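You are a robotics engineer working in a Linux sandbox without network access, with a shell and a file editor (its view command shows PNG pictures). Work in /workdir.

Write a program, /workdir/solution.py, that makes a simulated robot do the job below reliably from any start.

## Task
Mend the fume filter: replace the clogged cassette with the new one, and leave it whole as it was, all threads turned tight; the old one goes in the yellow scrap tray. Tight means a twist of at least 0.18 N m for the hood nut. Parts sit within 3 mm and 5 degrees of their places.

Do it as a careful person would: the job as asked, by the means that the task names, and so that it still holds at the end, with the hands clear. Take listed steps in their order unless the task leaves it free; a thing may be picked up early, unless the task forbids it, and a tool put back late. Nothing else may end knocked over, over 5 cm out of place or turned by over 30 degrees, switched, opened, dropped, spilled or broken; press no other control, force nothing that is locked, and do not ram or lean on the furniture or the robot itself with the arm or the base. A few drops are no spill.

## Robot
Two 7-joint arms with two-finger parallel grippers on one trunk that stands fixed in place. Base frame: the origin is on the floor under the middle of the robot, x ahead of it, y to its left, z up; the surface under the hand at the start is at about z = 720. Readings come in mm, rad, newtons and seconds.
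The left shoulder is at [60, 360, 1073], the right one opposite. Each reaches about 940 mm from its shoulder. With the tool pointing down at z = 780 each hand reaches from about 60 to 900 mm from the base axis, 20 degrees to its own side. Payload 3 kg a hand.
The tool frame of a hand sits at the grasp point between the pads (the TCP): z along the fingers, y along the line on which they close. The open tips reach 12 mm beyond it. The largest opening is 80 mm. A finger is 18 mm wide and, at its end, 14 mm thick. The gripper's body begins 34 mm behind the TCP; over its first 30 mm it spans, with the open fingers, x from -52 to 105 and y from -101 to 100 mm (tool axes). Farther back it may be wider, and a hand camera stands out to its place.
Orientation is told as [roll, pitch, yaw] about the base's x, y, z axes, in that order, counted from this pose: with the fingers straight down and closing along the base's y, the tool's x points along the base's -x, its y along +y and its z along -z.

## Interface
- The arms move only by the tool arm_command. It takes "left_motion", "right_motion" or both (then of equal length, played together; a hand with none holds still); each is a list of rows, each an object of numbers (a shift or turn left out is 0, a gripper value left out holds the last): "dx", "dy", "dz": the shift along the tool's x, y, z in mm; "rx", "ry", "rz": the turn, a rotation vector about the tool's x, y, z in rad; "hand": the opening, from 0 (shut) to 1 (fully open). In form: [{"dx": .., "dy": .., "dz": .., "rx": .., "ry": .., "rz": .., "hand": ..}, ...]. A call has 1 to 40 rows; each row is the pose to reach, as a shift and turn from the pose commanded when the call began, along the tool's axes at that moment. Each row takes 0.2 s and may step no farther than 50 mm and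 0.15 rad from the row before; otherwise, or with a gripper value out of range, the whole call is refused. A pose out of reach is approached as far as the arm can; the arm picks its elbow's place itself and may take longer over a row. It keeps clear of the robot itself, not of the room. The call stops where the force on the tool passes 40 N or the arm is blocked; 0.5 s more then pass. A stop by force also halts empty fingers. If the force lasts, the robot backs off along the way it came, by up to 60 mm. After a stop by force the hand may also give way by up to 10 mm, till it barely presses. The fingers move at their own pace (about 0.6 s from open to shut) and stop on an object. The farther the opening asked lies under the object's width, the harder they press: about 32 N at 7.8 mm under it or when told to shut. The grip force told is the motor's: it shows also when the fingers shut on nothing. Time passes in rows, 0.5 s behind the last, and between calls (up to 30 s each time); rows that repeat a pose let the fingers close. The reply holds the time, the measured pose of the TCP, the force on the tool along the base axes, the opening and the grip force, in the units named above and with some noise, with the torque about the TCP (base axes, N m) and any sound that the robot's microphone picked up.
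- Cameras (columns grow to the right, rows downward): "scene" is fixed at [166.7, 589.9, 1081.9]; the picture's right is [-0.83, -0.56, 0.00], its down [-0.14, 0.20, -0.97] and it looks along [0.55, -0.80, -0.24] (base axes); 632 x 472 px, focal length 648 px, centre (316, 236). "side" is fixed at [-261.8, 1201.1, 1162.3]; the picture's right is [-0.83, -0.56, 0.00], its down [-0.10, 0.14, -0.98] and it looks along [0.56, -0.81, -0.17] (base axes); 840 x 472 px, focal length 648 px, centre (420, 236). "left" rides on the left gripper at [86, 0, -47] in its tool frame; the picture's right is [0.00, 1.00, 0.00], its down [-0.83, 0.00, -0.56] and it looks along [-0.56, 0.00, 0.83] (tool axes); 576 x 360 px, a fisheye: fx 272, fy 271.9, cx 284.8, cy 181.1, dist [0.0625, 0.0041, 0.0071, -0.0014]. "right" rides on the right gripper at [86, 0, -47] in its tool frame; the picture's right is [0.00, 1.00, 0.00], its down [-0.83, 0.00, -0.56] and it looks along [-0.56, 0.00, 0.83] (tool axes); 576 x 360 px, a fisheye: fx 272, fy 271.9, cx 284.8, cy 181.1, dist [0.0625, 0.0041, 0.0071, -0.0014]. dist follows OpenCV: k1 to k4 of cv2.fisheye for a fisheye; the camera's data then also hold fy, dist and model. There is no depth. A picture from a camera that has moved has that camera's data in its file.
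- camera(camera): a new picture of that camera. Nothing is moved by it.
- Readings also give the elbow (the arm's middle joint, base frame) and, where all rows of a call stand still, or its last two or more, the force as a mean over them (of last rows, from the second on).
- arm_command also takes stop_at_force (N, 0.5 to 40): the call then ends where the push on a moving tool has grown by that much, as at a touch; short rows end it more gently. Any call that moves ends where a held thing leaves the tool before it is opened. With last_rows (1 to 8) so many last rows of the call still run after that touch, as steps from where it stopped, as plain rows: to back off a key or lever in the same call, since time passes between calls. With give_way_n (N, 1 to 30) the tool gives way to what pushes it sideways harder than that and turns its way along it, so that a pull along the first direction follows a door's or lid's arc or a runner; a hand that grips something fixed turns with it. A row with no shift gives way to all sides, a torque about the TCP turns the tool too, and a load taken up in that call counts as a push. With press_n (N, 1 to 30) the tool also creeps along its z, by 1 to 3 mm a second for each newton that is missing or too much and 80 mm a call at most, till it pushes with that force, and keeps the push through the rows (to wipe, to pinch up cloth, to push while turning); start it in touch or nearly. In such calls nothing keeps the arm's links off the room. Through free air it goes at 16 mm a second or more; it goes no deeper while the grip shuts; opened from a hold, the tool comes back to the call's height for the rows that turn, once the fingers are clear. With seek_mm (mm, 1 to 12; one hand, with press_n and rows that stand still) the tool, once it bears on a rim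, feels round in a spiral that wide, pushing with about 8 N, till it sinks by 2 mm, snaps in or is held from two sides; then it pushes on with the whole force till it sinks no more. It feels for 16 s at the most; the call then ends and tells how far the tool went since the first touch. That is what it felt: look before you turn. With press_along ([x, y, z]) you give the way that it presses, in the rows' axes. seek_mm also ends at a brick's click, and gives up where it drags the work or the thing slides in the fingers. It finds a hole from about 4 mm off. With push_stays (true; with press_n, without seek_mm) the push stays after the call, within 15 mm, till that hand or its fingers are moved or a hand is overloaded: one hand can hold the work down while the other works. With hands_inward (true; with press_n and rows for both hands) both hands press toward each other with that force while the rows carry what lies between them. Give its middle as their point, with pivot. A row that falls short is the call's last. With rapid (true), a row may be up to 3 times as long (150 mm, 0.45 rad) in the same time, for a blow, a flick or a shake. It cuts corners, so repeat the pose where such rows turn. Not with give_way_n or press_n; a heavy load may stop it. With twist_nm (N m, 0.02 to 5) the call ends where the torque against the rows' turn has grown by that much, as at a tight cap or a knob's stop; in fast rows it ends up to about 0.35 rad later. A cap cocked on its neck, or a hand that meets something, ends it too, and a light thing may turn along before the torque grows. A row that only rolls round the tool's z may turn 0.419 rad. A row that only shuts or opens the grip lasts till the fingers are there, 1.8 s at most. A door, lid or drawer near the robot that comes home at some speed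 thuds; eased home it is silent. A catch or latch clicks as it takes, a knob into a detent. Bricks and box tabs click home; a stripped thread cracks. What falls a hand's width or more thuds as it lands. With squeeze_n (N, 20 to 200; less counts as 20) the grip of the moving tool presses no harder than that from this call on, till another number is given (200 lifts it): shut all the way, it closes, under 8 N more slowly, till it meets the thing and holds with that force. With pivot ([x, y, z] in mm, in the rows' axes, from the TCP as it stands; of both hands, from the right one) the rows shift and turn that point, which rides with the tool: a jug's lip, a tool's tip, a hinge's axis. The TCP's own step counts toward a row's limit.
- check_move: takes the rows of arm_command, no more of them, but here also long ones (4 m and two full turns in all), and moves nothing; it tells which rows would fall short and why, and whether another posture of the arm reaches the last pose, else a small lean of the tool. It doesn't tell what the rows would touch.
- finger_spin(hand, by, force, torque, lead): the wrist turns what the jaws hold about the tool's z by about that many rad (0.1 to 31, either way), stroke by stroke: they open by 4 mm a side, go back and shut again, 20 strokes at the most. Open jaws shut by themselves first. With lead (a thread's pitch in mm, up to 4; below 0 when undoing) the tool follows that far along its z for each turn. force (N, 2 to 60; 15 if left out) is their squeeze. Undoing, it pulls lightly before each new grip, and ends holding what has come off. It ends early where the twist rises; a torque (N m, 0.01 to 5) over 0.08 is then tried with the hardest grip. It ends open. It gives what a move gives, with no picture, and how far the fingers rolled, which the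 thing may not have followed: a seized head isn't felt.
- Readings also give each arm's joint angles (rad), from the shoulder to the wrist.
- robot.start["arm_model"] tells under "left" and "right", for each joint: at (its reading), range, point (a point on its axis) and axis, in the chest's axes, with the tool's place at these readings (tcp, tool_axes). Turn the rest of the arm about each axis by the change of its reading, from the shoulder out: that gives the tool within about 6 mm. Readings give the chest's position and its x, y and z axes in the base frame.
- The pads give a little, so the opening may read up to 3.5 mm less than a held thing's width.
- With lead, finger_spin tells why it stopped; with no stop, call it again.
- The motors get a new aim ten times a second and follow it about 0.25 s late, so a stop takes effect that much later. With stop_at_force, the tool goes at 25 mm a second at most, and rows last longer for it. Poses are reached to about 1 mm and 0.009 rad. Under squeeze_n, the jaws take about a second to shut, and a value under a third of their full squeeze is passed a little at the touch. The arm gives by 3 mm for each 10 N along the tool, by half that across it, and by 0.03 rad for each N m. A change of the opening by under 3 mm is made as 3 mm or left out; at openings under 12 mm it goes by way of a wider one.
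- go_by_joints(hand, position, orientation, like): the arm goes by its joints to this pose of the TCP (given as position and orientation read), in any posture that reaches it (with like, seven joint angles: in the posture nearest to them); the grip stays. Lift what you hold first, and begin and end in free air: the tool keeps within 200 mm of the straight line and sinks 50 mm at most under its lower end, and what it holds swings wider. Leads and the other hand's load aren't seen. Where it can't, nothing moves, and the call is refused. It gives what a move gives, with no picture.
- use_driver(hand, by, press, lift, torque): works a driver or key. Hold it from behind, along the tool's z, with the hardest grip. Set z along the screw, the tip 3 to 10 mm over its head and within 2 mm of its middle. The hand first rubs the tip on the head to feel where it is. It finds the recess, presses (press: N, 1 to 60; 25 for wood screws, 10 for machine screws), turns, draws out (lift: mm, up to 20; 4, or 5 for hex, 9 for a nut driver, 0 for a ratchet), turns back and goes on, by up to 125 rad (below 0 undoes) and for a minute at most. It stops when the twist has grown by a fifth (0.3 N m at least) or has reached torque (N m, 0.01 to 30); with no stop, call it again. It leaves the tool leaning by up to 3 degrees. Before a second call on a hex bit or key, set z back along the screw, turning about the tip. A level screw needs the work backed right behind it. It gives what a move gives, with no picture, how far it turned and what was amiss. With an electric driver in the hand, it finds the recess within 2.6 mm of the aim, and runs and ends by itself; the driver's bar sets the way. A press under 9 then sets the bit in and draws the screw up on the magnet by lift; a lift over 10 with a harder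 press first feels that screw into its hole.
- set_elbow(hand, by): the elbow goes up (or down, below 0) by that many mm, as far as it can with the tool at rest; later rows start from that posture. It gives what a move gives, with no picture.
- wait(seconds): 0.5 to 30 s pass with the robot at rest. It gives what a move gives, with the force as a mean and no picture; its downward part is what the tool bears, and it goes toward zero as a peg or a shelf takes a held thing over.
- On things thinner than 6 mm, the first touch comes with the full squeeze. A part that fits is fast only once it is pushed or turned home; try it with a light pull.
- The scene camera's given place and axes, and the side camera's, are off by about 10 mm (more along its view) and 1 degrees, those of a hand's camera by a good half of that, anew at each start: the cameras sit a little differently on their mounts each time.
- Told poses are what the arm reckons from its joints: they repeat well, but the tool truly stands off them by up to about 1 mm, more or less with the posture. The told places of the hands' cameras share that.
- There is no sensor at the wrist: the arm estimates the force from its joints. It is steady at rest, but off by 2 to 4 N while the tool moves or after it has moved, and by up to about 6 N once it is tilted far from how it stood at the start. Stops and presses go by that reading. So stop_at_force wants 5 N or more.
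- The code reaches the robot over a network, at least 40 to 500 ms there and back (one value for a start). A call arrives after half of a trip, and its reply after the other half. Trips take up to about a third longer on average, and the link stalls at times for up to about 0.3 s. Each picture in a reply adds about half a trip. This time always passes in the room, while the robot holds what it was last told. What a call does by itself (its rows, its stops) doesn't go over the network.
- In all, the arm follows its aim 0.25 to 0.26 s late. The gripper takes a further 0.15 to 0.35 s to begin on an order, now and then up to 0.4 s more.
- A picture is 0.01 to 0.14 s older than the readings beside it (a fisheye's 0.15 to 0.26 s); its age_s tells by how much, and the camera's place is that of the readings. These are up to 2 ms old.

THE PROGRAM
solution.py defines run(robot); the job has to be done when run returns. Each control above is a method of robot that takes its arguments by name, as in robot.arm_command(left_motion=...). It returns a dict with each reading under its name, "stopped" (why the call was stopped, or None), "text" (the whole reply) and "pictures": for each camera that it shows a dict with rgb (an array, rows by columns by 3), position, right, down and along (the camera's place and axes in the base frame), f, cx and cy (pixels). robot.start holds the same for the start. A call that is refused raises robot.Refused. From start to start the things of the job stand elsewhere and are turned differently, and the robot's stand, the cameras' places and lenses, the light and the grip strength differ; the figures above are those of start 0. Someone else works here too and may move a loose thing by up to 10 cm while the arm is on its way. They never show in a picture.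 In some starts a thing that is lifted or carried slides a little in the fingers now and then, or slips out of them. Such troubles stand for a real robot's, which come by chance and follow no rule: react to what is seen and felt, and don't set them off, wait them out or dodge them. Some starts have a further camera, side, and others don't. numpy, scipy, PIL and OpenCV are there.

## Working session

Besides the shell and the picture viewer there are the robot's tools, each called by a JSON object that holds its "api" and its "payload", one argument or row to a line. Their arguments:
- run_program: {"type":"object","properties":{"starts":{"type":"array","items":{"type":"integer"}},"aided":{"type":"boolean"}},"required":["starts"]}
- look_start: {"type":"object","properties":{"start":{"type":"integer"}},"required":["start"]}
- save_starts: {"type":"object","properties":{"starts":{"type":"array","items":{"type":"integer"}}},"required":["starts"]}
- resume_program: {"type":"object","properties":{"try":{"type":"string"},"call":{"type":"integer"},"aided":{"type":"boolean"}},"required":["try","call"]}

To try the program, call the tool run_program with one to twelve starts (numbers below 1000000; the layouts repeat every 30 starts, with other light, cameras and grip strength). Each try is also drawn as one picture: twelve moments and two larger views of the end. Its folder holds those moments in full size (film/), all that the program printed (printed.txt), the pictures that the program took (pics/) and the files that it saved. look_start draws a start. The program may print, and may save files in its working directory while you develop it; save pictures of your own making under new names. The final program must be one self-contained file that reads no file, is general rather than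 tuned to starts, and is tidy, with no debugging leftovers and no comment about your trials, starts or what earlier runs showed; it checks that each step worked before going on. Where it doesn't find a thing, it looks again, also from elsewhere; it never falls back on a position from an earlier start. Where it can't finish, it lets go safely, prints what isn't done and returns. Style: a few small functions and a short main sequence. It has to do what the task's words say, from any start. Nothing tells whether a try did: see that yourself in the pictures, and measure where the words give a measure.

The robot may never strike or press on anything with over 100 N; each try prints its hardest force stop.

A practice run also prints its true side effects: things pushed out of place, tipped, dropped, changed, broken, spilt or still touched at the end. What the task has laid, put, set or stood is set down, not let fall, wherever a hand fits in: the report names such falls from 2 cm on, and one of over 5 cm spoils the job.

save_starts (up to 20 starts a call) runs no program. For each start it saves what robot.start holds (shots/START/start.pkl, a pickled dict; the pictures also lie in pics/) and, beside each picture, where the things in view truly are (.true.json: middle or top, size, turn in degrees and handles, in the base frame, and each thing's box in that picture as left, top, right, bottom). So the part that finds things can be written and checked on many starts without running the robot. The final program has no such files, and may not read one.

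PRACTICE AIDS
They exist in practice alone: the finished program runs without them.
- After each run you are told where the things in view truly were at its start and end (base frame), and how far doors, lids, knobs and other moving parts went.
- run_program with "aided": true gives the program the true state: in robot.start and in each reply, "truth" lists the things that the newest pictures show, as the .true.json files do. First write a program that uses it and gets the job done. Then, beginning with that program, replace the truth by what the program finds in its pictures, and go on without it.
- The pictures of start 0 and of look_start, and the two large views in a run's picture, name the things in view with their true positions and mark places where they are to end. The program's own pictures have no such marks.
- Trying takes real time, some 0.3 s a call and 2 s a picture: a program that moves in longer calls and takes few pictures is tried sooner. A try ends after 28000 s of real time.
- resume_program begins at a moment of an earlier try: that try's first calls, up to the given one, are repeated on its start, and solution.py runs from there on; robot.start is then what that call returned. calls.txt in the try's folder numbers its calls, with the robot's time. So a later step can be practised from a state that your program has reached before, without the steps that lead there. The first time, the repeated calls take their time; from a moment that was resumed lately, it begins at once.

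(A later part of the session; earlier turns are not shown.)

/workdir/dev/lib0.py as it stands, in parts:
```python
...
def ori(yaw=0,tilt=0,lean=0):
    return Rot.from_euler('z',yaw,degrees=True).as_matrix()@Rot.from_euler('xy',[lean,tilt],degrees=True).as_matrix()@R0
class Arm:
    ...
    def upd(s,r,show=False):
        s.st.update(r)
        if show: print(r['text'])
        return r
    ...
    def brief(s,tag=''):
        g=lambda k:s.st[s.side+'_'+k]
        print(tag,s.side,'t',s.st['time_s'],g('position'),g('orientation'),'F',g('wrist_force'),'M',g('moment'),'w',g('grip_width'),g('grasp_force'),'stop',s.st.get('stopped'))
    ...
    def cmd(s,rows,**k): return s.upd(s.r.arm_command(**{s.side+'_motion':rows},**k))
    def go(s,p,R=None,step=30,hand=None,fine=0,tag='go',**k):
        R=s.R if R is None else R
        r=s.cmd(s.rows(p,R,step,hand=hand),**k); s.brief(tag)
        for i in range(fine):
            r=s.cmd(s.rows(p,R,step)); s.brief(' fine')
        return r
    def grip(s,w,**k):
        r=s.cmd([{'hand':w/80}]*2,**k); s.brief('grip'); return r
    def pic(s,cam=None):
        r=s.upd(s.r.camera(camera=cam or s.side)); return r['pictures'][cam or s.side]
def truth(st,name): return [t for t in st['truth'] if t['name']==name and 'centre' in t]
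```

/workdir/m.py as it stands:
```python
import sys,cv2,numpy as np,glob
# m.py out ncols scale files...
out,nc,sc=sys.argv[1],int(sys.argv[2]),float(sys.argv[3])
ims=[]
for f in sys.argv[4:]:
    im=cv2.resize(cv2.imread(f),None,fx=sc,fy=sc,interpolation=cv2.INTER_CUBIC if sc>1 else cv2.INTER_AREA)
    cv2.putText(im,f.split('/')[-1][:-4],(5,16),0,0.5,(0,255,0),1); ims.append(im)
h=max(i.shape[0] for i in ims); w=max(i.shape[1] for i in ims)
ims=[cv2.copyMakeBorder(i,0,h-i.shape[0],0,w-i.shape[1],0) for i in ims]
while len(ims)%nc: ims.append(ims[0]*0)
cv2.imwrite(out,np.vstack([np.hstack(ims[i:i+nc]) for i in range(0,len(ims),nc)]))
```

{"api": "resume_program", "payload": {
  "try": "runs/005_start1",
  "call": 105,
  "aided": true
}}

```text
start 1: the program ran to its end; ended at 625 s after 85 calls; force stops 0; side effects: ff carbon is still touched; ff worn is still touched; picture: runs/006_start1/film.png
truly, at the start (base frame, mm): carbon cassette middle [675.0, 20.0, 780.0], turned -90.0 degrees; new cassette middle [573.0, 292.0, 730.0], turned 136.0 degrees; fleece cassette middle [675.0, 20.0, 820.0], turned -90.0 degrees; inlet hood middle [675.0, 20.0, 847.0], turned -90.0 degrees; hood nut middle [675.0, 86.0, 845.0], turned -90.0 degrees; hood nut middle [675.0, -46.0, 845.0], turned -90.0 degrees; clogged cassette middle [675.0, 20.0, 800.0], turned -90.0 degrees; yellow scrap tray top [680.0, -214.0, 724.0], turned -99.0 degrees; whale rib middle [575.0, 444.0, 770.0], turned -90.0 degrees; whale rib middle [574.0, 408.0, 750.0], turned -90.0 degrees; leaflet middle [861.0, 300.0, 853.0], turned 90.0 degrees; whale rib middle [575.0, 480.0, 757.0], turned -90.0 degrees; yellow scrap tray middle [680.0, -214.0, 732.0], turned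 -99.0 degrees; vacuum former sheet frame middle [605.0, -680.0, 1023.0], slid to 190.0 (shut 0.0, open 190.0)
truly, at the end (base frame, mm): carbon cassette middle [674.0, 20.0, 780.0], turned -90.0 degrees; new cassette middle [573.0, 292.0, 730.0], turned 136.0 degrees; fleece cassette middle [515.0, -147.0, 730.0], turned -90.0 degrees; inlet hood middle [515.0, 21.0, 737.0], turned -90.0 degrees; hood nut middle [575.0, 150.0, 727.0], turned -90.0 degrees; hood nut middle [525.0, 149.0, 727.0], turned -90.0 degrees; clogged cassette middle [675.0, 20.0, 800.0], turned -90.0 degrees; yellow scrap tray top [680.0, -214.0, 724.0], turned -99.0 degrees; leaflet middle [859.0, -145.0, 853.0], turned -90.0 degrees; yellow scrap tray middle [680.0, -214.0, 732.0], turned -99.0 degrees; digit tube middle [999.0, -20.0, 759.0], turned 105.0 degrees; digit tube middle [999.0, -70.0, 759.0], turned 100.0 degrees; leaflet middle [861.0, 300.0, 853.0], turned 90.0 degrees; tube holder middle [1025.0, -45.0, 727.0], turned 90.0 degrees; whale rib middle [574.0, 408.0, 750.0], turned -90.0 degrees; digit tube middle [1051.0, -120.0, 759.0], turned 90.0 degrees
truly, parts that move: vacuum former sheet frame slides from 0 (shut) to 190 (open) mm: 190 at the start, 190 to 190 on the way, 190 at the end
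 M [0.25, -0.14, 0.06] w 55.9 30.9 stop stopped in row 6 (left hand): the force on the tool changed by as much as was asked; the commanded pose now lies on the row's line, as far along as the tool got
up left t 605.0 [675.1, 20.5, 864.4] [0.0, 0.0, -1.578] F [-0.6, -1.7, -1.1] M [0.11, -0.08, -0.17] w 55.9 30.3 stop None
=== offset 0 0 1.2
go left t 606.2 [674.9, 21.7, 863.9] [0.001, 0.0, -1.55] F [-0.3, -1.8, 0.0] M [0.22, -0.04, -0.13] w 55.9 30.3 stop None
 settle left t 607.3 [675.7, 22.4, 863.8] [0.0, 0.0, -1.55] F [-0.6, -2.0, 0.2] M [0.24, -0.05, -0.07] w 55.9 30.9 stop None
 settle left t 608.3 [675.7, 22.3, 863.8] [0.0, 0.0, -1.55] F [-0.6, -1.9, 0.3] M [0.24, -0.04, -0.08] w 55.9 30.6 stop None
 settle left t 609.4 [674.2, 22.4, 863.9] [0.001, 0.0, -1.55] F [0.0, -2.0, 0.8] M [0.22, 0.02, -0.15] w 55.9 31.0 stop None
 settle left t 610.5 [674.8, 21.8, 864.4] [0.0, 0.0, -1.55] F [-0.7, -1.9, 0.0] M [0.23, -0.03, -0.14] w 55.9 31.0 stop None
down left t 612.7 [675.1, 21.8, 856.4] [0.0, 0.0, -1.557] F [-0.7, -0.5, -1.2] M [0.01, -0.21, -0.37] w 55.9 31.4 stop stopped in row 7 (left hand): the force on the tool changed by as much as was asked; the commanded pose now lies on the row's line, as far along as the tool got
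up left t 614.2 [675.1, 21.9, 864.7] [0.002, 0.0, -1.546] F [-1.6, -0.6, -1.3] M [0.01, -0.18, -0.17] w 55.9 30.8 stop None
=== seek
go left t 615.2 [676.9, 20.0, 863.3] [0.0, 0.0, -1.569] F [-1.4, 0.2, -0.8] M [0.02, -0.09, 0.0] w 55.9 31.2 stop None
down left t 617.2 [676.7, 20.3, 858.6] [0.0, 0.0, -1.569] F [-2.1, 0.8, 0.3] M [-0.07, -0.18, 0.1] w 55.9 31.2 stop stopped in row 5 (left hand): the force on the tool changed by as much as was asked; the commanded pose now lies on the row's line, as far along as the tool got
seek left t 624.6 [675.3, 21.8, 802.4] [-0.009, 0.002, -1.574] F [-2.0, 0.0, -1.4] M [0.03, -0.27, -0.05] w 55.9 31.0 stop stopped in row 2 (left hand): it sank and bears again, or is held from two sides; the commanded pose is now the measured one
{'stopped': 'stopped in row 2 (left hand): it sank and bears again, or is held from two sides; the commanded pose is now the measured one', 'time_s': 624.6, "left joints allow a turn about the tool's z of": [2.967, -3.491], 'the left tool went since the first touch': [-1.5, 1.6, -56.2], 'stopped in row 2 (left hand)': 'it sank and bears again, or is held from two sides; the commanded pose is now the measured one'}
   TRUTH clogged cassette [([675.0, 20.0, 800.0], -90.0, 0)]
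```

```bash
cd /workdir; d=$(ls -d runs/* | tail -1); cut -c1-230 $d/printed.txt | sed 's/ left t / /; s/stop None//; s/w 55.9 3[0-9.]*//' | head -120
```

```text
dy0.3 516.3 [674.3, 22.0, 871.9] [-0.004, 0.002, -1.573] F [-2.2, -0.1, -1.3] M [0.09, -0.2, -0.23]  
dy0.3 517.3 [674.9, 22.3, 871.7] [-0.004, 0.003, -1.573] F [-2.1, -0.2, -1.3] M [0.03, -0.19, -0.19]  
dy0.3 518.4 [674.9, 22.2, 871.9] [-0.004, 0.002, -1.573] F [-1.9, -0.2, -1.1] M [0.02, -0.17, -0.16]  
dy0.3 519.5 [674.9, 22.2, 871.9] [-0.004, 0.002, -1.573] F [-1.7, -0.1, -1.2] M [0.02, -0.14, -0.15]  
dy0.3 520.6 [675.8, 22.1, 872.1] [-0.004, 0.002, -1.573] F [-1.4, -0.6, -2.0] M [0.0, -0.12, -0.19]  
dy0.3 521.7 [675.9, 22.1, 872.4] [-0.004, 0.002, -1.573] F [-1.4, -0.7, -1.9] M [0.02, -0.12, -0.19]  
dy-0.3 522.8 [675.9, 22.1, 872.4] [-0.004, 0.002, -1.573] F [-1.4, -0.6, -1.8] M [0.01, -0.12, -0.19]  
dy-0.3 523.8 [675.9, 22.1, 872.4] [-0.004, 0.002, -1.573] F [-1.4, -0.7, -1.8] M [0.0, -0.13, -0.18]  
dy-0.3 524.9 [675.9, 22.1, 872.4] [-0.004, 0.002, -1.573] F [-1.5, -0.6, -1.8] M [0.01, -0.13, -0.2]  
dy-0.3 526.0 [674.9, 22.6, 872.0] [-0.004, 0.003, -1.573] F [-1.2, -0.8, -1.8] M [0.04, -0.07, -0.18]  
dy-0.3 527.2 [674.5, 22.0, 872.1] [-0.004, 0.003, -1.573] F [-0.8, -0.8, -1.4] M [0.1, -0.07, -0.17]  
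dy-0.3 528.3 [674.6, 22.0, 872.2] [-0.004, 0.002, -1.573] F [-0.8, -0.7, -1.4] M [0.08, -0.06, -0.17]  
dx0.3 529.4 [674.6, 22.0, 872.2] [-0.004, 0.002, -1.573] F [-0.8, -0.7, -1.5] M [0.1, -0.04, -0.17]  
dx0.3 530.5 [674.6, 22.0, 872.2] [-0.004, 0.002, -1.573] F [-0.9, -0.8, -1.4] M [0.11, -0.07, -0.17]  
dx0.3 531.6 [674.7, 23.4, 871.9] [-0.004, 0.002, -1.573] F [-1.0, -1.0, -0.6] M [0.1, -0.11, -0.17]  
dx0.3 532.7 [674.6, 23.4, 871.8] [-0.004, 0.002, -1.573] F [-1.1, -1.0, -0.7] M [0.1, -0.11, -0.16]  
dx0.3 533.8 [674.6, 23.4, 871.8] [-0.004, 0.002, -1.573] F [-1.1, -1.0, -0.7] M [0.1, -0.1, -0.16]  
dx0.3 534.9 [674.6, 23.4, 871.8] [-0.004, 0.002, -1.573] F [-1.0, -1.0, -0.7] M [0.1, -0.11, -0.15]  
dx-0.3 536.0 [674.6, 23.4, 871.8] [-0.004, 0.002, -1.573] F [-1.2, -1.0, -0.7] M [0.1, -0.13, -0.15]  
dx-0.3 537.1 [674.6, 23.4, 871.8] [-0.004, 0.002, -1.573] F [-1.0, -1.0, -0.7] M [0.1, -0.1, -0.16]  
dx-0.3 538.2 [674.6, 23.4, 871.8] [-0.004, 0.002, -1.573] F [-1.0, -1.1, -0.7] M [0.13, -0.11, -0.17]  
dx-0.3 539.4 [674.6, 23.4, 871.8] [-0.004, 0.002, -1.573] F [-1.1, -1.1, -0.7] M [0.12, -0.09, -0.16]  
dx-0.3 540.5 [674.6, 22.1, 872.7] [-0.004, 0.002, -1.573] F [-1.1, -0.1, -0.8] M [0.05, -0.09, -0.2]  
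dx-0.3 541.6 [674.6, 22.2, 872.5] [-0.004, 0.002, -1.573] F [-1.0, -0.1, -0.8] M [0.06, -0.1, -0.21]  
rz0.003 542.7 [674.5, 22.2, 872.4] [-0.004, 0.002, -1.573] F [-1.1, 0.0, -0.7] M [0.05, -0.1, -0.2]  
rz0.003 543.8 [674.5, 22.2, 872.4] [-0.004, 0.002, -1.573] F [-1.1, 0.0, -0.9] M [0.05, -0.1, -0.19]  
rz0.003 544.9 [674.5, 22.2, 872.3] [-0.004, 0.004, -1.581] F [-0.9, -0.5, -1.1] M [0.03, -0.06, -0.24]  
rz0.003 546.0 [674.5, 22.2, 872.3] [-0.004, 0.004, -1.581] F [-0.9, -0.5, -1.1] M [0.06, -0.06, -0.24]  
rz0.003 547.2 [674.5, 22.2, 872.3] [-0.004, 0.004, -1.581] F [-0.9, -0.5, -1.1] M [0.06, -0.07, -0.23]  
rz0.003 548.3 [674.5, 22.1, 872.0] [-0.003, 0.003, -1.59] F [-0.8, -0.5, -1.0] M [0.04, -0.04, -0.25]  
rz-0.003 549.4 [674.5, 22.1, 872.0] [-0.003, 0.003, -1.59] F [-0.9, -0.5, -1.0] M [0.03, -0.07, -0.26]  
rz-0.003 550.5 [674.5, 22.1, 871.8] [-0.003, 0.003, -1.581] F [-1.2, -0.3, -1.0] M [-0.01, -0.07, -0.24]  
rz-0.003 551.5 [674.5, 22.1, 871.8] [-0.003, 0.003, -1.581] F [-1.2, -0.3, -1.1] M [-0.02, -0.07, -0.24]  
rz-0.003 552.6 [674.5, 22.1, 871.8] [-0.003, 0.003, -1.581] F [-1.1, -0.4, -1.1] M [0.0, -0.07, -0.23]  
rz-0.003 553.7 [674.5, 22.1, 871.6] [-0.004, 0.004, -1.573] F [-1.4, 0.0, -1.6] M [-0.03, -0.12, -0.23]  
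rz-0.003 554.9 [674.5, 22.1, 871.7] [-0.004, 0.004, -1.573] F [-1.4, 0.1, -1.4] M [-0.02, -0.14, -0.23]  
=== offset 0 0 0
go 556.0 [675.3, 22.5, 864.9] [0.004, -0.003, -1.573] F [-1.7, 0.0, -1.2] M [-0.07, -0.21, -0.04]  
 settle 557.0 [675.1, 22.6, 864.7] [0.002, -0.003, -1.573] F [-1.7, 0.0, -1.4] M [-0.06, -0.22, -0.04]  
 settle 558.2 [674.4, 21.8, 864.2] [-0.003, 0.004, -1.564] F [-1.5, 0.4, -1.1] M [-0.08, -0.07, 0.01]  
 settle 559.3 [674.6, 21.5, 863.9] [0.0, -0.002, -1.569] F [-2.3, -0.1, -0.5] M [-0.11, -0.2, 0.06]  
 settle 560.4 [675.4, 22.5, 863.6] [0.0, 0.0, -1.569] F [-2.4, 0.1, -1.0] M [-0.1, -0.2, 0.06]  
 settle 561.5 [675.3, 22.4, 863.6] [0.0, 0.0, -1.569] F [-2.5, 0.2, -0.9] M [-0.11, -0.2, 0.06]  
down 564.4 [675.3, 22.5, 843.8] [0.0, 0.0, -1.569] F [-2.1, -0.2, 0.4] M [0.07, -0.33, 0.02]  
up 565.9 [675.2, 22.7, 863.8] [0.0, 0.0, -1.569] F [-1.4, 0.5, -1.4] M [-0.01, -0.15, -0.05]  
=== offset 1 0 0
go 566.9 [676.3, 21.5, 863.8] [0.0, 0.0, -1.569] F [-1.8, 1.0, -1.1] M [-0.14, -0.14, -0.12]  
 settle 568.0 [675.4, 22.3, 863.8] [0.0, 0.0, -1.569] F [-1.8, 0.9, -1.0] M [-0.1, -0.22, -0.15]  
 settle 569.1 [675.8, 21.8, 864.1] [0.0, 0.0, -1.578] F [-2.4, -0.2, -0.6] M [0.11, -0.27, -0.19]  
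 settle 570.3 [675.9, 21.9, 864.3] [0.0, 0.0, -1.569] F [-2.2, -0.1, -0.7] M [0.05, -0.29, -0.16]  
down 572.4 [675.9, 21.9, 857.3] [0.0, 0.0, -1.569] F [-0.8, 0.9, 0.4] M [-0.18, -0.07, -0.14]  stop stopped in row 6 (left hand): the force on the tool changed by as much as was asked; the commanded pose now lies
up 573.8 [676.1, 22.1, 864.3] [0.0, 0.0, -1.569] F [-0.8, -0.4, -0.4] M [-0.06, -0.07, -0.21]  
=== offset 2 0 0
go 574.9 [677.4, 22.3, 863.8] [0.0, 0.0, -1.569] F [-1.3, -0.1, -0.7] M [-0.08, -0.1, -0.19]  
 settle 576.0 [677.4, 22.3, 863.9] [0.0, 0.0, -1.569] F [-1.2, -0.1, -0.8] M [-0.08, -0.08, -0.18]  
 settle 577.0 [677.4, 22.4, 863.8] [0.0, 0.0, -1.569] F [-1.3, -0.1, -0.7] M [-0.08, -0.09, -0.19]  
 settle 578.2 [676.8, 23.0, 863.8] [0.0, 0.0, -1.578] F [-0.7, -0.3, 0.2] M [-0.03, -0.07, -0.11]  
 settle 579.3 [676.8, 21.4, 863.5] [0.0, 0.0, -1.569] F [-0.2, -0.3, -0.5] M [0.0, 0.11, -0.19]  
 settle 580.4 [676.5, 21.4, 864.6] [0.0, 0.0, -1.569] F [-0.2, -0.2, -0.7] M [-0.04, 0.09, -0.2]  
 settle 581.5 [677.4, 22.8, 864.0] [0.0, 0.0, -1.569] F [-0.9, -0.7, -0.6] M [-0.03, 0.01, -0.2]  
down 583.7 [676.5, 22.3, 857.8] [0.0, 0.0, -1.569] F [-0.9, -0.3, 0.4] M [0.0, 0.07, -0.07]  stop stopped in row 6 (left hand): the force on the tool changed by as much as was asked; the commanded pose now lies o
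up 585.2 [677.1, 22.4, 863.9] [0.0, 0.0, -1.569] F [-1.5, 0.3, -0.9] M [0.08, 0.07, -0.26]  
=== offset 0 -1 0
go 586.2 [675.4, 21.0, 863.4] [0.0, 0.0, -1.578] F [-0.8, 0.0, -0.5] M [0.16, 0.14, -0.27]  
 settle 587.3 [675.1, 21.8, 864.5] [0.0, 0.0, -1.569] F [-0.8, -0.1, -1.0] M [0.12, -0.01, -0.29]  
 settle 588.4 [674.3, 21.1, 864.6] [0.0, 0.0, -1.569] F [-0.8, -0.2, -1.2] M [0.08, -0.01, -0.3]  
 settle 589.5 [675.0, 21.1, 863.2] [0.0, 0.0, -1.569] F [-1.3, -0.7, -1.4] M [0.03, -0.1, -0.28]  
down 592.4 [674.9, 21.4, 843.9] [0.0, 0.0, -1.569] F [-1.5, -0.5, 0.7] M [0.06, -0.16, -0.09]  
up 593.9 [674.7, 21.3, 864.1] [0.0, 0.0, -1.569] F [-1.2, -1.4, -1.0] M [0.19, -0.15, -0.35]  
=== offset 0 -2 0
go 595.0 [675.6, 20.5, 863.8] [0.0, 0.0, -1.569] F [-1.4, -1.2, -0.8] M [0.17, -0.17, -0.29]  
 settle 596.0 [674.9, 19.8, 863.6] [0.0, 0.0, -1.578] F [-0.8, -1.3, -0.5] M [0.21, -0.09, -0.25]  
 settle 597.1 [674.9, 19.8, 863.4] [0.0, 0.0, -1.569] F [-1.3, -1.4, -0.3] M [0.19, -0.13, -0.24]  
 settle 598.2 [674.8, 19.8, 864.4] [0.0, 0.0, -1.569] F [-1.6, -1.2, -0.7] M [0.18, -0.17, -0.25]  
 settle 599.3 [675.7, 20.6, 864.1] [0.0, 0.0, -1.569] F [-1.9, -1.5, -0.2] M [0.22, -0.25, -0.2]  
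 settle 600.4 [674.6, 19.9, 863.9] [0.0, 0.0, -1.569] F [-1.6, -1.5, -0.3] M [0.24, -0.17, -0.17]  
 settle 601.5 [675.8, 20.5, 864.2] [0.0, 0.0, -1.578] F [-1.8, -1.8, -0.6] M [0.21, -0.23, -0.13]  
down 603.5 [675.4, 21.0, 857.2] [0.0, 0.0, -1.578] F [-1.7, -0.9, 1.1] M [0.25, -0.14, 0.06]  stop stopped in row 6 (left hand): the force on the tool changed by as much as was asked; the commanded pose now lies 
up 605.0 [675.1, 20.5, 864.4] [0.0, 0.0, -1.578] F [-0.6, -1.7, -1.1] M [0.11, -0.08, -0.17]  
=== offset 0 0 1.2
go 606.2 [674.9, 21.7, 863.9] [0.001, 0.0, -1.55] F [-0.3, -1.8, 0.0] M [0.22, -0.04, -0.13]  
 settle 607.3 [675.7, 22.4, 863.8] [0.0, 0.0, -1.55] F [-0.6, -2.0, 0.2] M [0.24, -0.05, -0.07]  
 settle 608.3 [675.7, 22.3, 863.8] [0.0, 0.0, -1.55] F [-0.6, -1.9, 0.3] M [0.24, -0.04, -0.08]  
 settle 609.4 [674.2, 22.4, 863.9] [0.001, 0.0, -1.55] F [0.0, -2.0, 0.8] M [0.22, 0.02, -0.15]  
 settle 610.5 [674.8, 21.8, 864.4] [0.0, 0.0, -1.55] F [-0.7, -1.9, 0.0] M [0.23, -0.03, -0.14]  
down 612.7 [675.1, 21.8, 856.4] [0.0, 0.0, -1.557] F [-0.7, -0.5, -1.2] M [0.01, -0.21, -0.37]  stop stopped in row 7 (left hand): the force on the tool changed by as much as was asked; the commanded pose now lie
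up 614.2 [675.1, 21.9, 864.7] [0.002, 0.0, -1.546] F [-1.6, -0.6, -1.3] M [0.01, -0.18, -0.17]  
=== seek
go 615.2 [676.9, 20.0, 863.3] [0.0, 0.0, -1.569] F [-1.4, 0.2, -0.8] M [0.02, -0.09, 0.0]  
down 617.2 [676.7, 20.3, 858.6] [0.0, 0.0, -1.569] F [-2.1, 0.8, 0.3] M [-0.07, -0.18, 0.1]  stop stopped in row 5 (left hand): the force on the tool changed by as much as was asked; the commanded pose now lies o
seek 624.6 [675.3, 21.8, 802.4] [-0.009, 0.002, -1.574] F [-2.0, 0.0, -1.4] M [0.03, -0.27, -0.05]  stop stopped in row 2 (left hand): it sank and bears again, or is held from two sides; the commanded pose is now
{'stopped': 'stopped in row 2 (left hand): it sank and bears again, or is held from two sides; the commanded pose is now the measured one', 'time_s': 624.6, "left joints allow a turn about the tool's z of": [2.967, -3.491], 'the l
   TRUTH clogged cassette [([675.0, 20.0, 800.0], -90.0, 0)]
```

```bash
cd /workdir; tail -1 runs/006_start1/calls.txt; cat > dev/e5.py <<'E'
def tr(A,name):
    t=truth(A.st,name); print('   TRUTH',name,[(q['centre'],q['yaw'],q['tilt']) for q in t])
def extra(r): print({k:v for k,v in r.items() if not k.startswith(('left','right_','chest','stopped ')) and k not in('text','truth','pictures')})
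def down(L,n=8):
    L.cmd([{'dz':2.*i} for i in range(1,n+1)],stop_at_force=6); L.brief('down')
def run(robot):
    st=dict(robot.start); L=Arm(robot,'left',st); Rr=Arm(robot,'right',st)
    x,y=675,20; R=ori(-90)
    L.grip(80); L.go([x,y+2,890],R); L.go([515,-145,890],R); L.go([515,-145,735],R); L.grip(0); L.go([515,-145,875],R); L.go([x-2,y+4,866],ori(-89)); L.pic()
    down(L); r=L.cmd([{}]*2,press_n=6,seek_mm=5); L.brief('seek'); extra(r); L.pic(); tr(L,'fleece cassette')
    L.grip(80); L.go([x,y+2,890],R); L.go([515,21,890],R); L.go([515,21,743],R); L.grip(0); L.go([515,21,880],R); L.go([x+2,y+2,876],R); L.pic()
    down(L); r=L.cmd([{}]*2,press_n=6,seek_mm=5); L.brief('seek'); extra(r); L.pic(); tr(L,'inlet hood')
    L.grip(48); L.go([x,y,900],R); R=ori(0); L.go([575,150,890],R); L.go([545,150,775],R); L.pic(); L.go([575,150,775],R); L.pic(); L.go([575,150,735],R); L.pic(); L.grip(0); L.pic()
    L.go([575,150,880],R); R=ori(70); L.go([x,y+66,875],R); L.pic()
    for dx,dy in ((0,0),(1.5,0),(0,-3),(2,2)):
        print('=====',dx,dy)
        L.go([x+dx,y+66+dy,866],R); down(L); L.pic(); tr(L,'hood nut')
        r=L.cmd([{}]*2,press_n=5,seek_mm=4); L.brief('seek'); extra(r); L.pic(); tr(L,'hood nut')
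        if dx!=2: L.cmd([{'dz':-2.*i} for i in range(1,5)],stop_at_force=6); L.brief('up')
E
cat dev/lib0.py dev/e5.py > solution.py
```

```text
190 625.0 s camera
```

{"api": "resume_program", "payload": {
  "try": "runs/006_start1",
  "call": 190,
  "aided": true
}}

```text
start 1: the program ran to its end; ended at 747 s after 59 calls; force stops 0; side effects: ff nut0 is still touched; picture: runs/007_start1/film.png
truly, at the start (base frame, mm): carbon cassette middle [675.0, 20.0, 780.0], turned -90.0 degrees; new cassette middle [573.0, 292.0, 730.0], turned 136.0 degrees; fleece cassette middle [675.0, 20.0, 820.0], turned -90.0 degrees; inlet hood middle [675.0, 20.0, 847.0], turned -90.0 degrees; hood nut middle [675.0, 86.0, 845.0], turned -90.0 degrees; hood nut middle [675.0, -46.0, 845.0], turned -90.0 degrees; clogged cassette middle [675.0, 20.0, 800.0], turned -90.0 degrees; yellow scrap tray top [680.0, -214.0, 724.0], turned -99.0 degrees; whale rib middle [575.0, 444.0, 770.0], turned -90.0 degrees; whale rib middle [574.0, 408.0, 750.0], turned -90.0 degrees; leaflet middle [861.0, 300.0, 853.0], turned 90.0 degrees; whale rib middle [575.0, 480.0, 757.0], turned -90.0 degrees; yellow scrap tray middle [680.0, -214.0, 732.0], turned -99.0 degrees; vacuum former sheet frame middle [605.0, -680.0, 1023.0], slid to 190.0 (shut 0.0, open 190.0)
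truly, at the end (base frame, mm): carbon cassette middle [674.0, 20.0, 780.0], turned -90.0 degrees; new cassette middle [573.0, 292.0, 730.0], turned 136.0 degrees; fleece cassette middle [675.0, 19.0, 820.0], turned -90.0 degrees; inlet hood middle [676.0, 20.0, 847.0], turned -90.0 degrees; hood nut middle [675.0, 86.0, 851.0], turned -18.0 degrees; hood nut middle [525.0, 149.0, 727.0], turned -90.0 degrees; clogged cassette middle [675.0, 20.0, 800.0], turned -90.0 degrees; yellow scrap tray top [680.0, -214.0, 724.0], turned -99.0 degrees; leaflet middle [861.0, 300.0, 853.0], turned 90.0 degrees; leaflet middle [859.0, -145.0, 853.0], turned -90.0 degrees; yellow scrap tray middle [680.0, -214.0, 732.0], turned -99.0 degrees; whale rib middle [574.0, 408.0, 750.0], turned -90.0 degrees; digit tube middle [999.0, -20.0, 759.0], turned 105.0 degrees; digit tube middle [999.0, -70.0, 759.0], turned 100.0 degrees; whale rib middle [575.0, 444.0, 770.0], turned -90.0 degrees; tube holder middle [1025.0, -45.0, 727.0], turned 90.0 degrees
truly, parts that move: vacuum former sheet frame slides from 0 (shut) to 190 (open) mm: 190 at the start, 190 to 190 on the way, 190 at the end
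anged by as much as was asked; the commanded pose now lies on the row's line, as far along as the tool got
===== 0 -3
go left t 725.0 [674.9, 83.1, 866.0] [0.005, 0.003, 1.218] F [-1.5, 0.1, 0.3] M [0.0, -0.08, -0.27] w 25.0 31.5 stop None
down left t 726.8 [675.6, 82.8, 862.4] [0.005, 0.003, 1.218] F [-2.2, 0.3, 1.3] M [0.08, -0.11, -0.13] w 25.0 31.5 stop stopped in row 4 (left hand): the force on the tool changed by as much as was asked; the commanded pose now lies on the row's line, as far along as the tool got
   TRUTH hood nut [([675.0, 83.0, 854.0], -21.0, 1), ([525.0, 149.0, 727.0], -90.0, 0)]
seek left t 735.7 [675.3, 85.9, 860.1] [0.011, 0.005, 1.215] F [-2.4, 0.0, -1.2] M [-0.01, -0.15, -0.2] w 25.0 30.5 stop stopped in row 2 (left hand): it sank and bears again, or is held from two sides; the commanded pose is now the measured one
{'stopped': 'stopped in row 2 (left hand): it sank and bears again, or is held from two sides; the commanded pose is now the measured one', 'time_s': 735.7, 'the left tool went since the first touch': [-0.7, 3.1, -2.3]}
   TRUTH hood nut [([675.0, 86.0, 851.0], -23.0, 0), ([525.0, 149.0, 727.0], -90.0, 0)]
up left t 737.7 [675.5, 85.9, 860.3] [0.01, 0.005, 1.216] F [-1.2, -0.5, -1.1] M [0.07, -0.01, -0.11] w 25.0 30.9 stop stopped in row 3 (left hand): the force on the tool changed by as much as was asked; the commanded pose now lies on the row's line, as far along as the tool got
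===== 2 2
go left t 738.7 [677.0, 87.7, 865.8] [0.0, 0.002, 1.225] F [-2.6, 0.5, -1.8] M [-0.12, -0.25, -0.18] w 25.0 31.5 stop None
down left t 740.6 [677.5, 87.5, 862.9] [0.0, 0.002, 1.224] F [-1.8, 0.6, -0.6] M [-0.05, -0.12, -0.22] w 25.0 31.6 stop stopped in row 4 (left hand): the force on the tool changed by as much as was asked; the commanded pose now lies on the row's line, as far along as the tool got
   TRUTH hood nut [([677.0, 88.0, 854.0], -22.0, 0), ([525.0, 149.0, 727.0], -90.0, 0)]
seek left t 746.7 [675.7, 87.5, 860.3] [-0.004, 0.002, 1.225] F [0.1, -0.8, 0.2] M [0.13, -0.05, -0.05] w 25.0 30.6 stop stopped in row 2 (left hand): it sank and bears again, or is held from two sides; the commanded pose is now the measured one
{'stopped': 'stopped in row 2 (left hand): it sank and bears again, or is held from two sides; the commanded pose is now the measured one', 'time_s': 746.7, 'the left tool went since the first touch': [-1.6, -0.4, -2.5]}
   TRUTH hood nut [([675.0, 86.0, 851.0], -18.0, 0), ([525.0, 149.0, 727.0], -90.0, 0)]
```

```bash
cd /workdir; d=$(ls -d runs/* | tail -1); cut -c1-230 $d/printed.txt | sed 's/ left t / /; s/stop None//; s/; the comm.*//' | grep -v '^go' | head -120; python3 m.py v/a.png 3 1 $(ls $d/pics/*_left.png | head -15)
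```

```text
grip 626.8 [675.4, 21.7, 802.3] [-0.009, 0.002, -1.574] F [-2.1, 0.3, -1.3] M [-0.01, -0.25, -0.06] w 80.1 0.0 
grip 635.4 [515.1, -145.7, 735.1] [0.002, -0.007, -1.564] F [0.0, -0.5, 0.3] M [0.02, 0.01, -0.1] w 55.4 30.7 
down 642.9 [674.1, 22.5, 859.6] [0.004, 0.007, -1.557] F [0.9, -2.4, -0.2] M [0.07, -0.09, -0.17] w 55.4 30.7 stop stopped in row 8 (left hand): the force on the tool changed by as much as was asked
seek 648.2 [675.5, 20.9, 825.2] [0.0, -0.007, -1.567] F [-2.2, -0.6, 1.2] M [0.09, -0.28, -0.05] w 55.4 31.6 stop stopped in row 2 (left hand): it sank and bears again, or is held from two sides
{'stopped': 'stopped in row 2 (left hand): it sank and bears again, or is held from two sides
   TRUTH fleece cassette [([675.0, 19.0, 820.0], -90.0, 0)]
grip 650.5 [675.5, 21.0, 825.3] [0.0, -0.007, -1.567] F [-1.9, -1.0, 1.0] M [0.07, -0.31, -0.09] w 80.1 0.1 
grip 658.7 [515.7, 20.6, 743.7] [-0.004, -0.003, -1.576] F [-1.8, 0.1, 0.1] M [-0.09, -0.2, -0.08] w 35.1 30.8 
down 665.4 [677.5, 22.0, 870.2] [0.0, -0.002, -1.568] F [-1.3, 0.2, 0.3] M [-0.1, -0.17, 0.01] w 35.1 31.0 stop stopped in row 6 (left hand): the force on the tool changed by as much as was asked
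seek 670.4 [675.9, 20.4, 853.7] [0.0, 0.004, -1.571] F [-0.6, -0.3, 0.5] M [-0.15, 0.04, -0.23] w 35.1 31.2 stop stopped in row 2 (left hand): it sank and bears again, or is held from two sides
{'stopped': 'stopped in row 2 (left hand): it sank and bears again, or is held from two sides
   TRUTH inlet hood [([676.0, 20.0, 847.0], -90.0, 0)]
grip 672.6 [676.1, 20.3, 853.8] [0.0, 0.005, -1.571] F [-0.3, -0.5, 0.3] M [-0.08, 0.05, -0.2] w 48.1 0.0 
grip 685.6 [574.4, 150.5, 735.2] [0.005, 0.0, 0.007] F [-1.6, 0.7, 0.8] M [-0.05, -0.13, -0.14] w 25.0 31.2 
===== 0 0
down 694.6 [675.1, 86.0, 859.7] [0.0, -0.003, 1.227] F [-1.1, -1.5, 0.3] M [0.11, -0.11, -0.12] w 25.0 30.9 stop stopped in row 5 (left hand): the force on the tool changed by as much as was asked
   TRUTH hood nut [([675.0, 86.0, 851.0], -19.0, 0), ([525.0, 149.0, 727.0], -90.0, 0)]
seek 711.0 [675.1, 86.1, 859.6] [0.007, 0.003, 1.237] F [-1.6, -0.9, 1.2] M [-0.04, -0.12, -0.09] w 25.0 30.8 stop stopped in row 2 (left hand): it sank and bears again, or is held from two sides
{'stopped': 'stopped in row 2 (left hand): it sank and bears again, or is held from two sides
   TRUTH hood nut [([675.0, 86.0, 851.0], -19.0, 0), ([525.0, 149.0, 727.0], -90.0, 0)]
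up 713.1 [675.2, 86.0, 859.8] [0.009, 0.003, 1.236] F [-1.0, -2.1, 0.3] M [0.11, -0.01, -0.02] w 25.0 31.1 stop stopped in row 3 (left hand): the force on the tool changed by as much as was asked
===== 1.5 0
down 716.0 [676.7, 86.2, 861.8] [-0.003, 0.0, 1.227] F [-1.8, -1.8, 0.1] M [0.19, -0.26, -0.04] w 25.0 31.3 stop stopped in row 5 (left hand): the force on the tool changed by as much as was asked
   TRUTH hood nut [([677.0, 86.0, 854.0], -20.0, 1), ([525.0, 149.0, 727.0], -90.0, 0)]
seek 721.8 [675.3, 86.4, 859.9] [-0.005, 0.0, 1.217] F [-1.8, -1.6, 0.6] M [0.15, -0.22, -0.15] w 25.0 31.1 stop stopped in row 2 (left hand): it sank and bears again, or is held from two sides
{'stopped': 'stopped in row 2 (left hand): it sank and bears again, or is held from two sides
   TRUTH hood nut [([675.0, 86.0, 851.0], -22.0, 0), ([525.0, 149.0, 727.0], -90.0, 0)]
up 723.9 [675.3, 86.3, 860.1] [-0.007, 0.0, 1.218] F [-1.2, -0.6, 0.4] M [0.02, -0.22, -0.17] w 25.0 30.8 stop stopped in row 3 (left hand): the force on the tool changed by as much as was asked
===== 0 -3
down 726.8 [675.6, 82.8, 862.4] [0.005, 0.003, 1.218] F [-2.2, 0.3, 1.3] M [0.08, -0.11, -0.13] w 25.0 31.5 stop stopped in row 4 (left hand): the force on the tool changed by as much as was asked
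   TRUTH hood nut [([675.0, 83.0, 854.0], -21.0, 1), ([525.0, 149.0, 727.0], -90.0, 0)]
seek 735.7 [675.3, 85.9, 860.1] [0.011, 0.005, 1.215] F [-2.4, 0.0, -1.2] M [-0.01, -0.15, -0.2] w 25.0 30.5 stop stopped in row 2 (left hand): it sank and bears again, or is held from two sides
{'stopped': 'stopped in row 2 (left hand): it sank and bears again, or is held from two sides
   TRUTH hood nut [([675.0, 86.0, 851.0], -23.0, 0), ([525.0, 149.0, 727.0], -90.0, 0)]
up 737.7 [675.5, 85.9, 860.3] [0.01, 0.005, 1.216] F [-1.2, -0.5, -1.1] M [0.07, -0.01, -0.11] w 25.0 30.9 stop stopped in row 3 (left hand): the force on the tool changed by as much as was asked
===== 2 2
down 740.6 [677.5, 87.5, 862.9] [0.0, 0.002, 1.224] F [-1.8, 0.6, -0.6] M [-0.05, -0.12, -0.22] w 25.0 31.6 stop stopped in row 4 (left hand): the force on the tool changed by as much as was asked
   TRUTH hood nut [([677.0, 88.0, 854.0], -22.0, 0), ([525.0, 149.0, 727.0], -90.0, 0)]
seek 746.7 [675.7, 87.5, 860.3] [-0.004, 0.002, 1.225] F [0.1, -0.8, 0.2] M [0.13, -0.05, -0.05] w 25.0 30.6 stop stopped in row 2 (left hand): it sank and bears again, or is held from two sides
{'stopped': 'stopped in row 2 (left hand): it sank and bears again, or is held from two sides
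   TRUTH hood nut [([675.0, 86.0, 851.0], -18.0, 0), ([525.0, 149.0, 727.0], -90.0, 0)]
```

View /workdir/v/a.png

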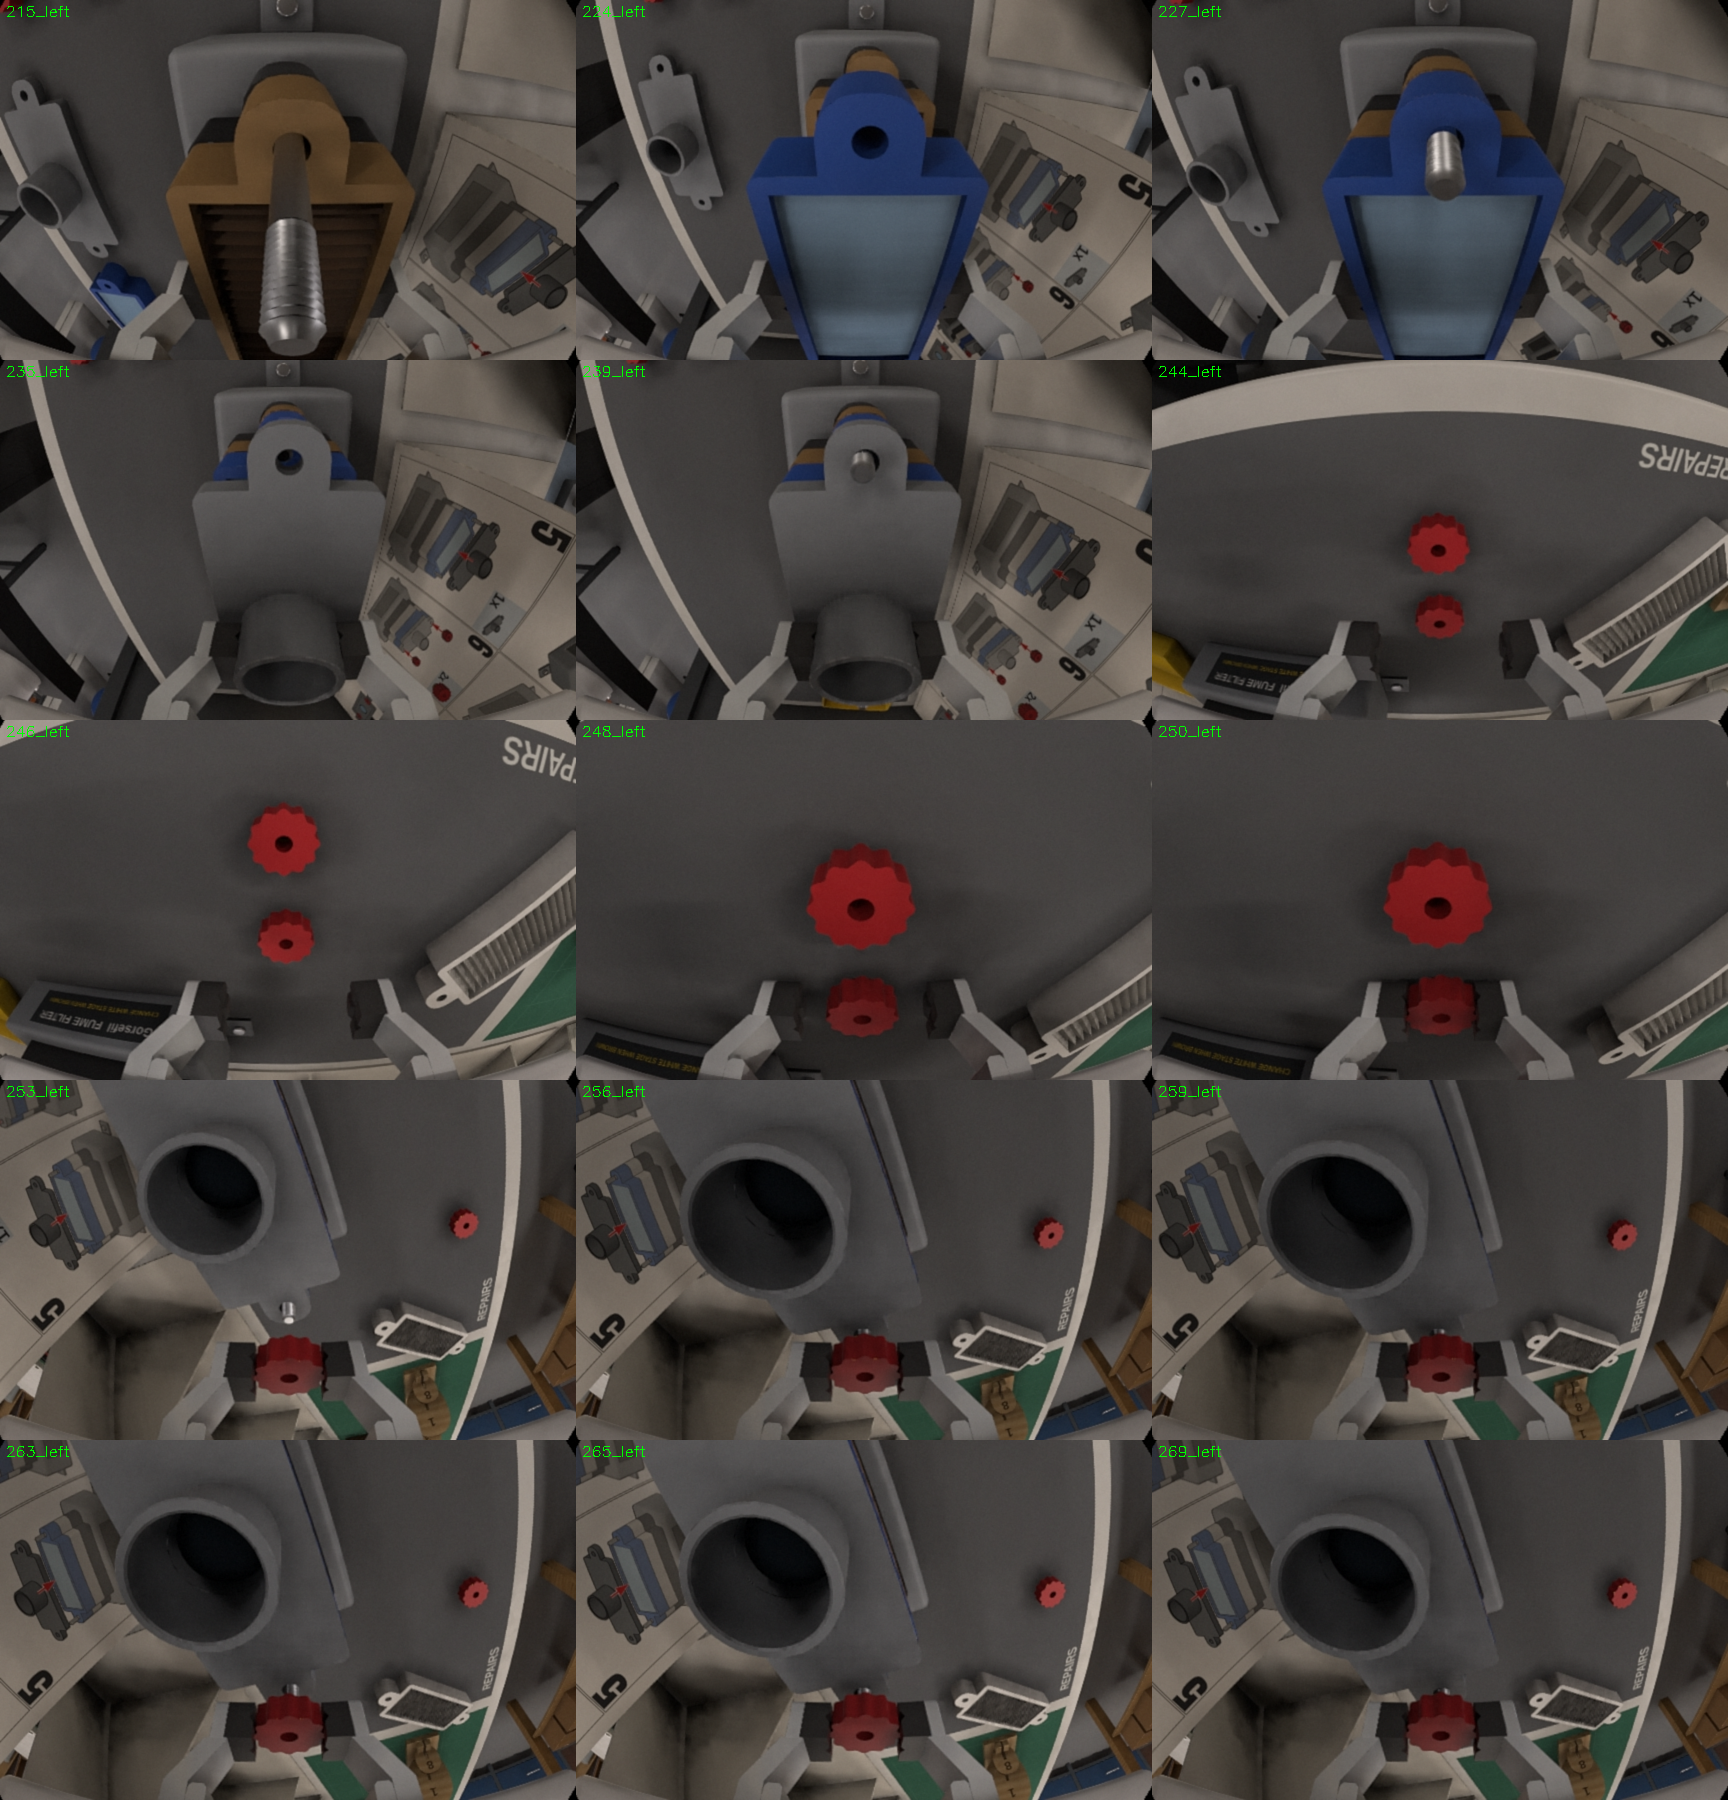

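```bash
cd /workdir; tail -1 runs/007_start1/calls.txt; cat > dev/e6.py <<'E'
def tr(A,name):
    t=truth(A.st,name); print('   TRUTH',name,[(q['centre'],q['yaw'],q['tilt'],q['foot_top_z']) for q in t])
def extra(r): print({k:v for k,v in r.items() if not k.startswith(('left_','right_','chest','stopped ')) and k not in('text','truth','pictures')})
def down(L,n=8):
    L.cmd([{'dz':2.*i} for i in range(1,n+1)],stop_at_force=6); L.brief('down')
def run(robot):
    st=dict(robot.start); L=Arm(robot,'left',st); Rr=Arm(robot,'right',st)
    x,y=675,20
    for i in range(5):
        r=L.upd(robot.finger_spin(hand='left',by=31,force=25,lead=1.0,torque=0.25)); extra(r); L.brief('spin'); L.pic(); tr(L,'hood nut')
        if r['stopped']: break
    print(r['text'])
    L.grip(0); L.brief('g')
    for i in range(4):
        r=L.cmd([{'rz':0.02}]*3); L.brief('twist'); extra(r)
    L.pic(); tr(L,'hood nut')
    L.grip(48)
    L.go([x,y+66,900]); R=ori(0); L.go([575,150,890],R); L.go([525,149,775],R); L.go([525,149,735],R); L.grip(0)
    L.go([575,150,885],R); R=ori(90); L.go([x,y-66,875],R); L.go([x+1,y-66,866],R); down(L)
    r=L.cmd([{}]*2,press_n=5,seek_mm=4); L.brief('seek'); extra(r); L.pic(); tr(L,'hood nut')
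    for i in range(10):
        r=L.cmd([{'rz':0.4*k} for k in range(1,13)],twist_nm=0.15); L.brief('stroke'); extra(r); L.pic(); tr(L,'hood nut')
        if r['stopped']: break
        L.grip(40); L.cmd([{'rz':-0.4*k} for k in range(1,13)]+[{'rz':-4.8,'dz':0.76}]); L.grip(0)
E
cat dev/lib0.py dev/e6.py > solution.py
```

```text
249 747.1 s camera
```

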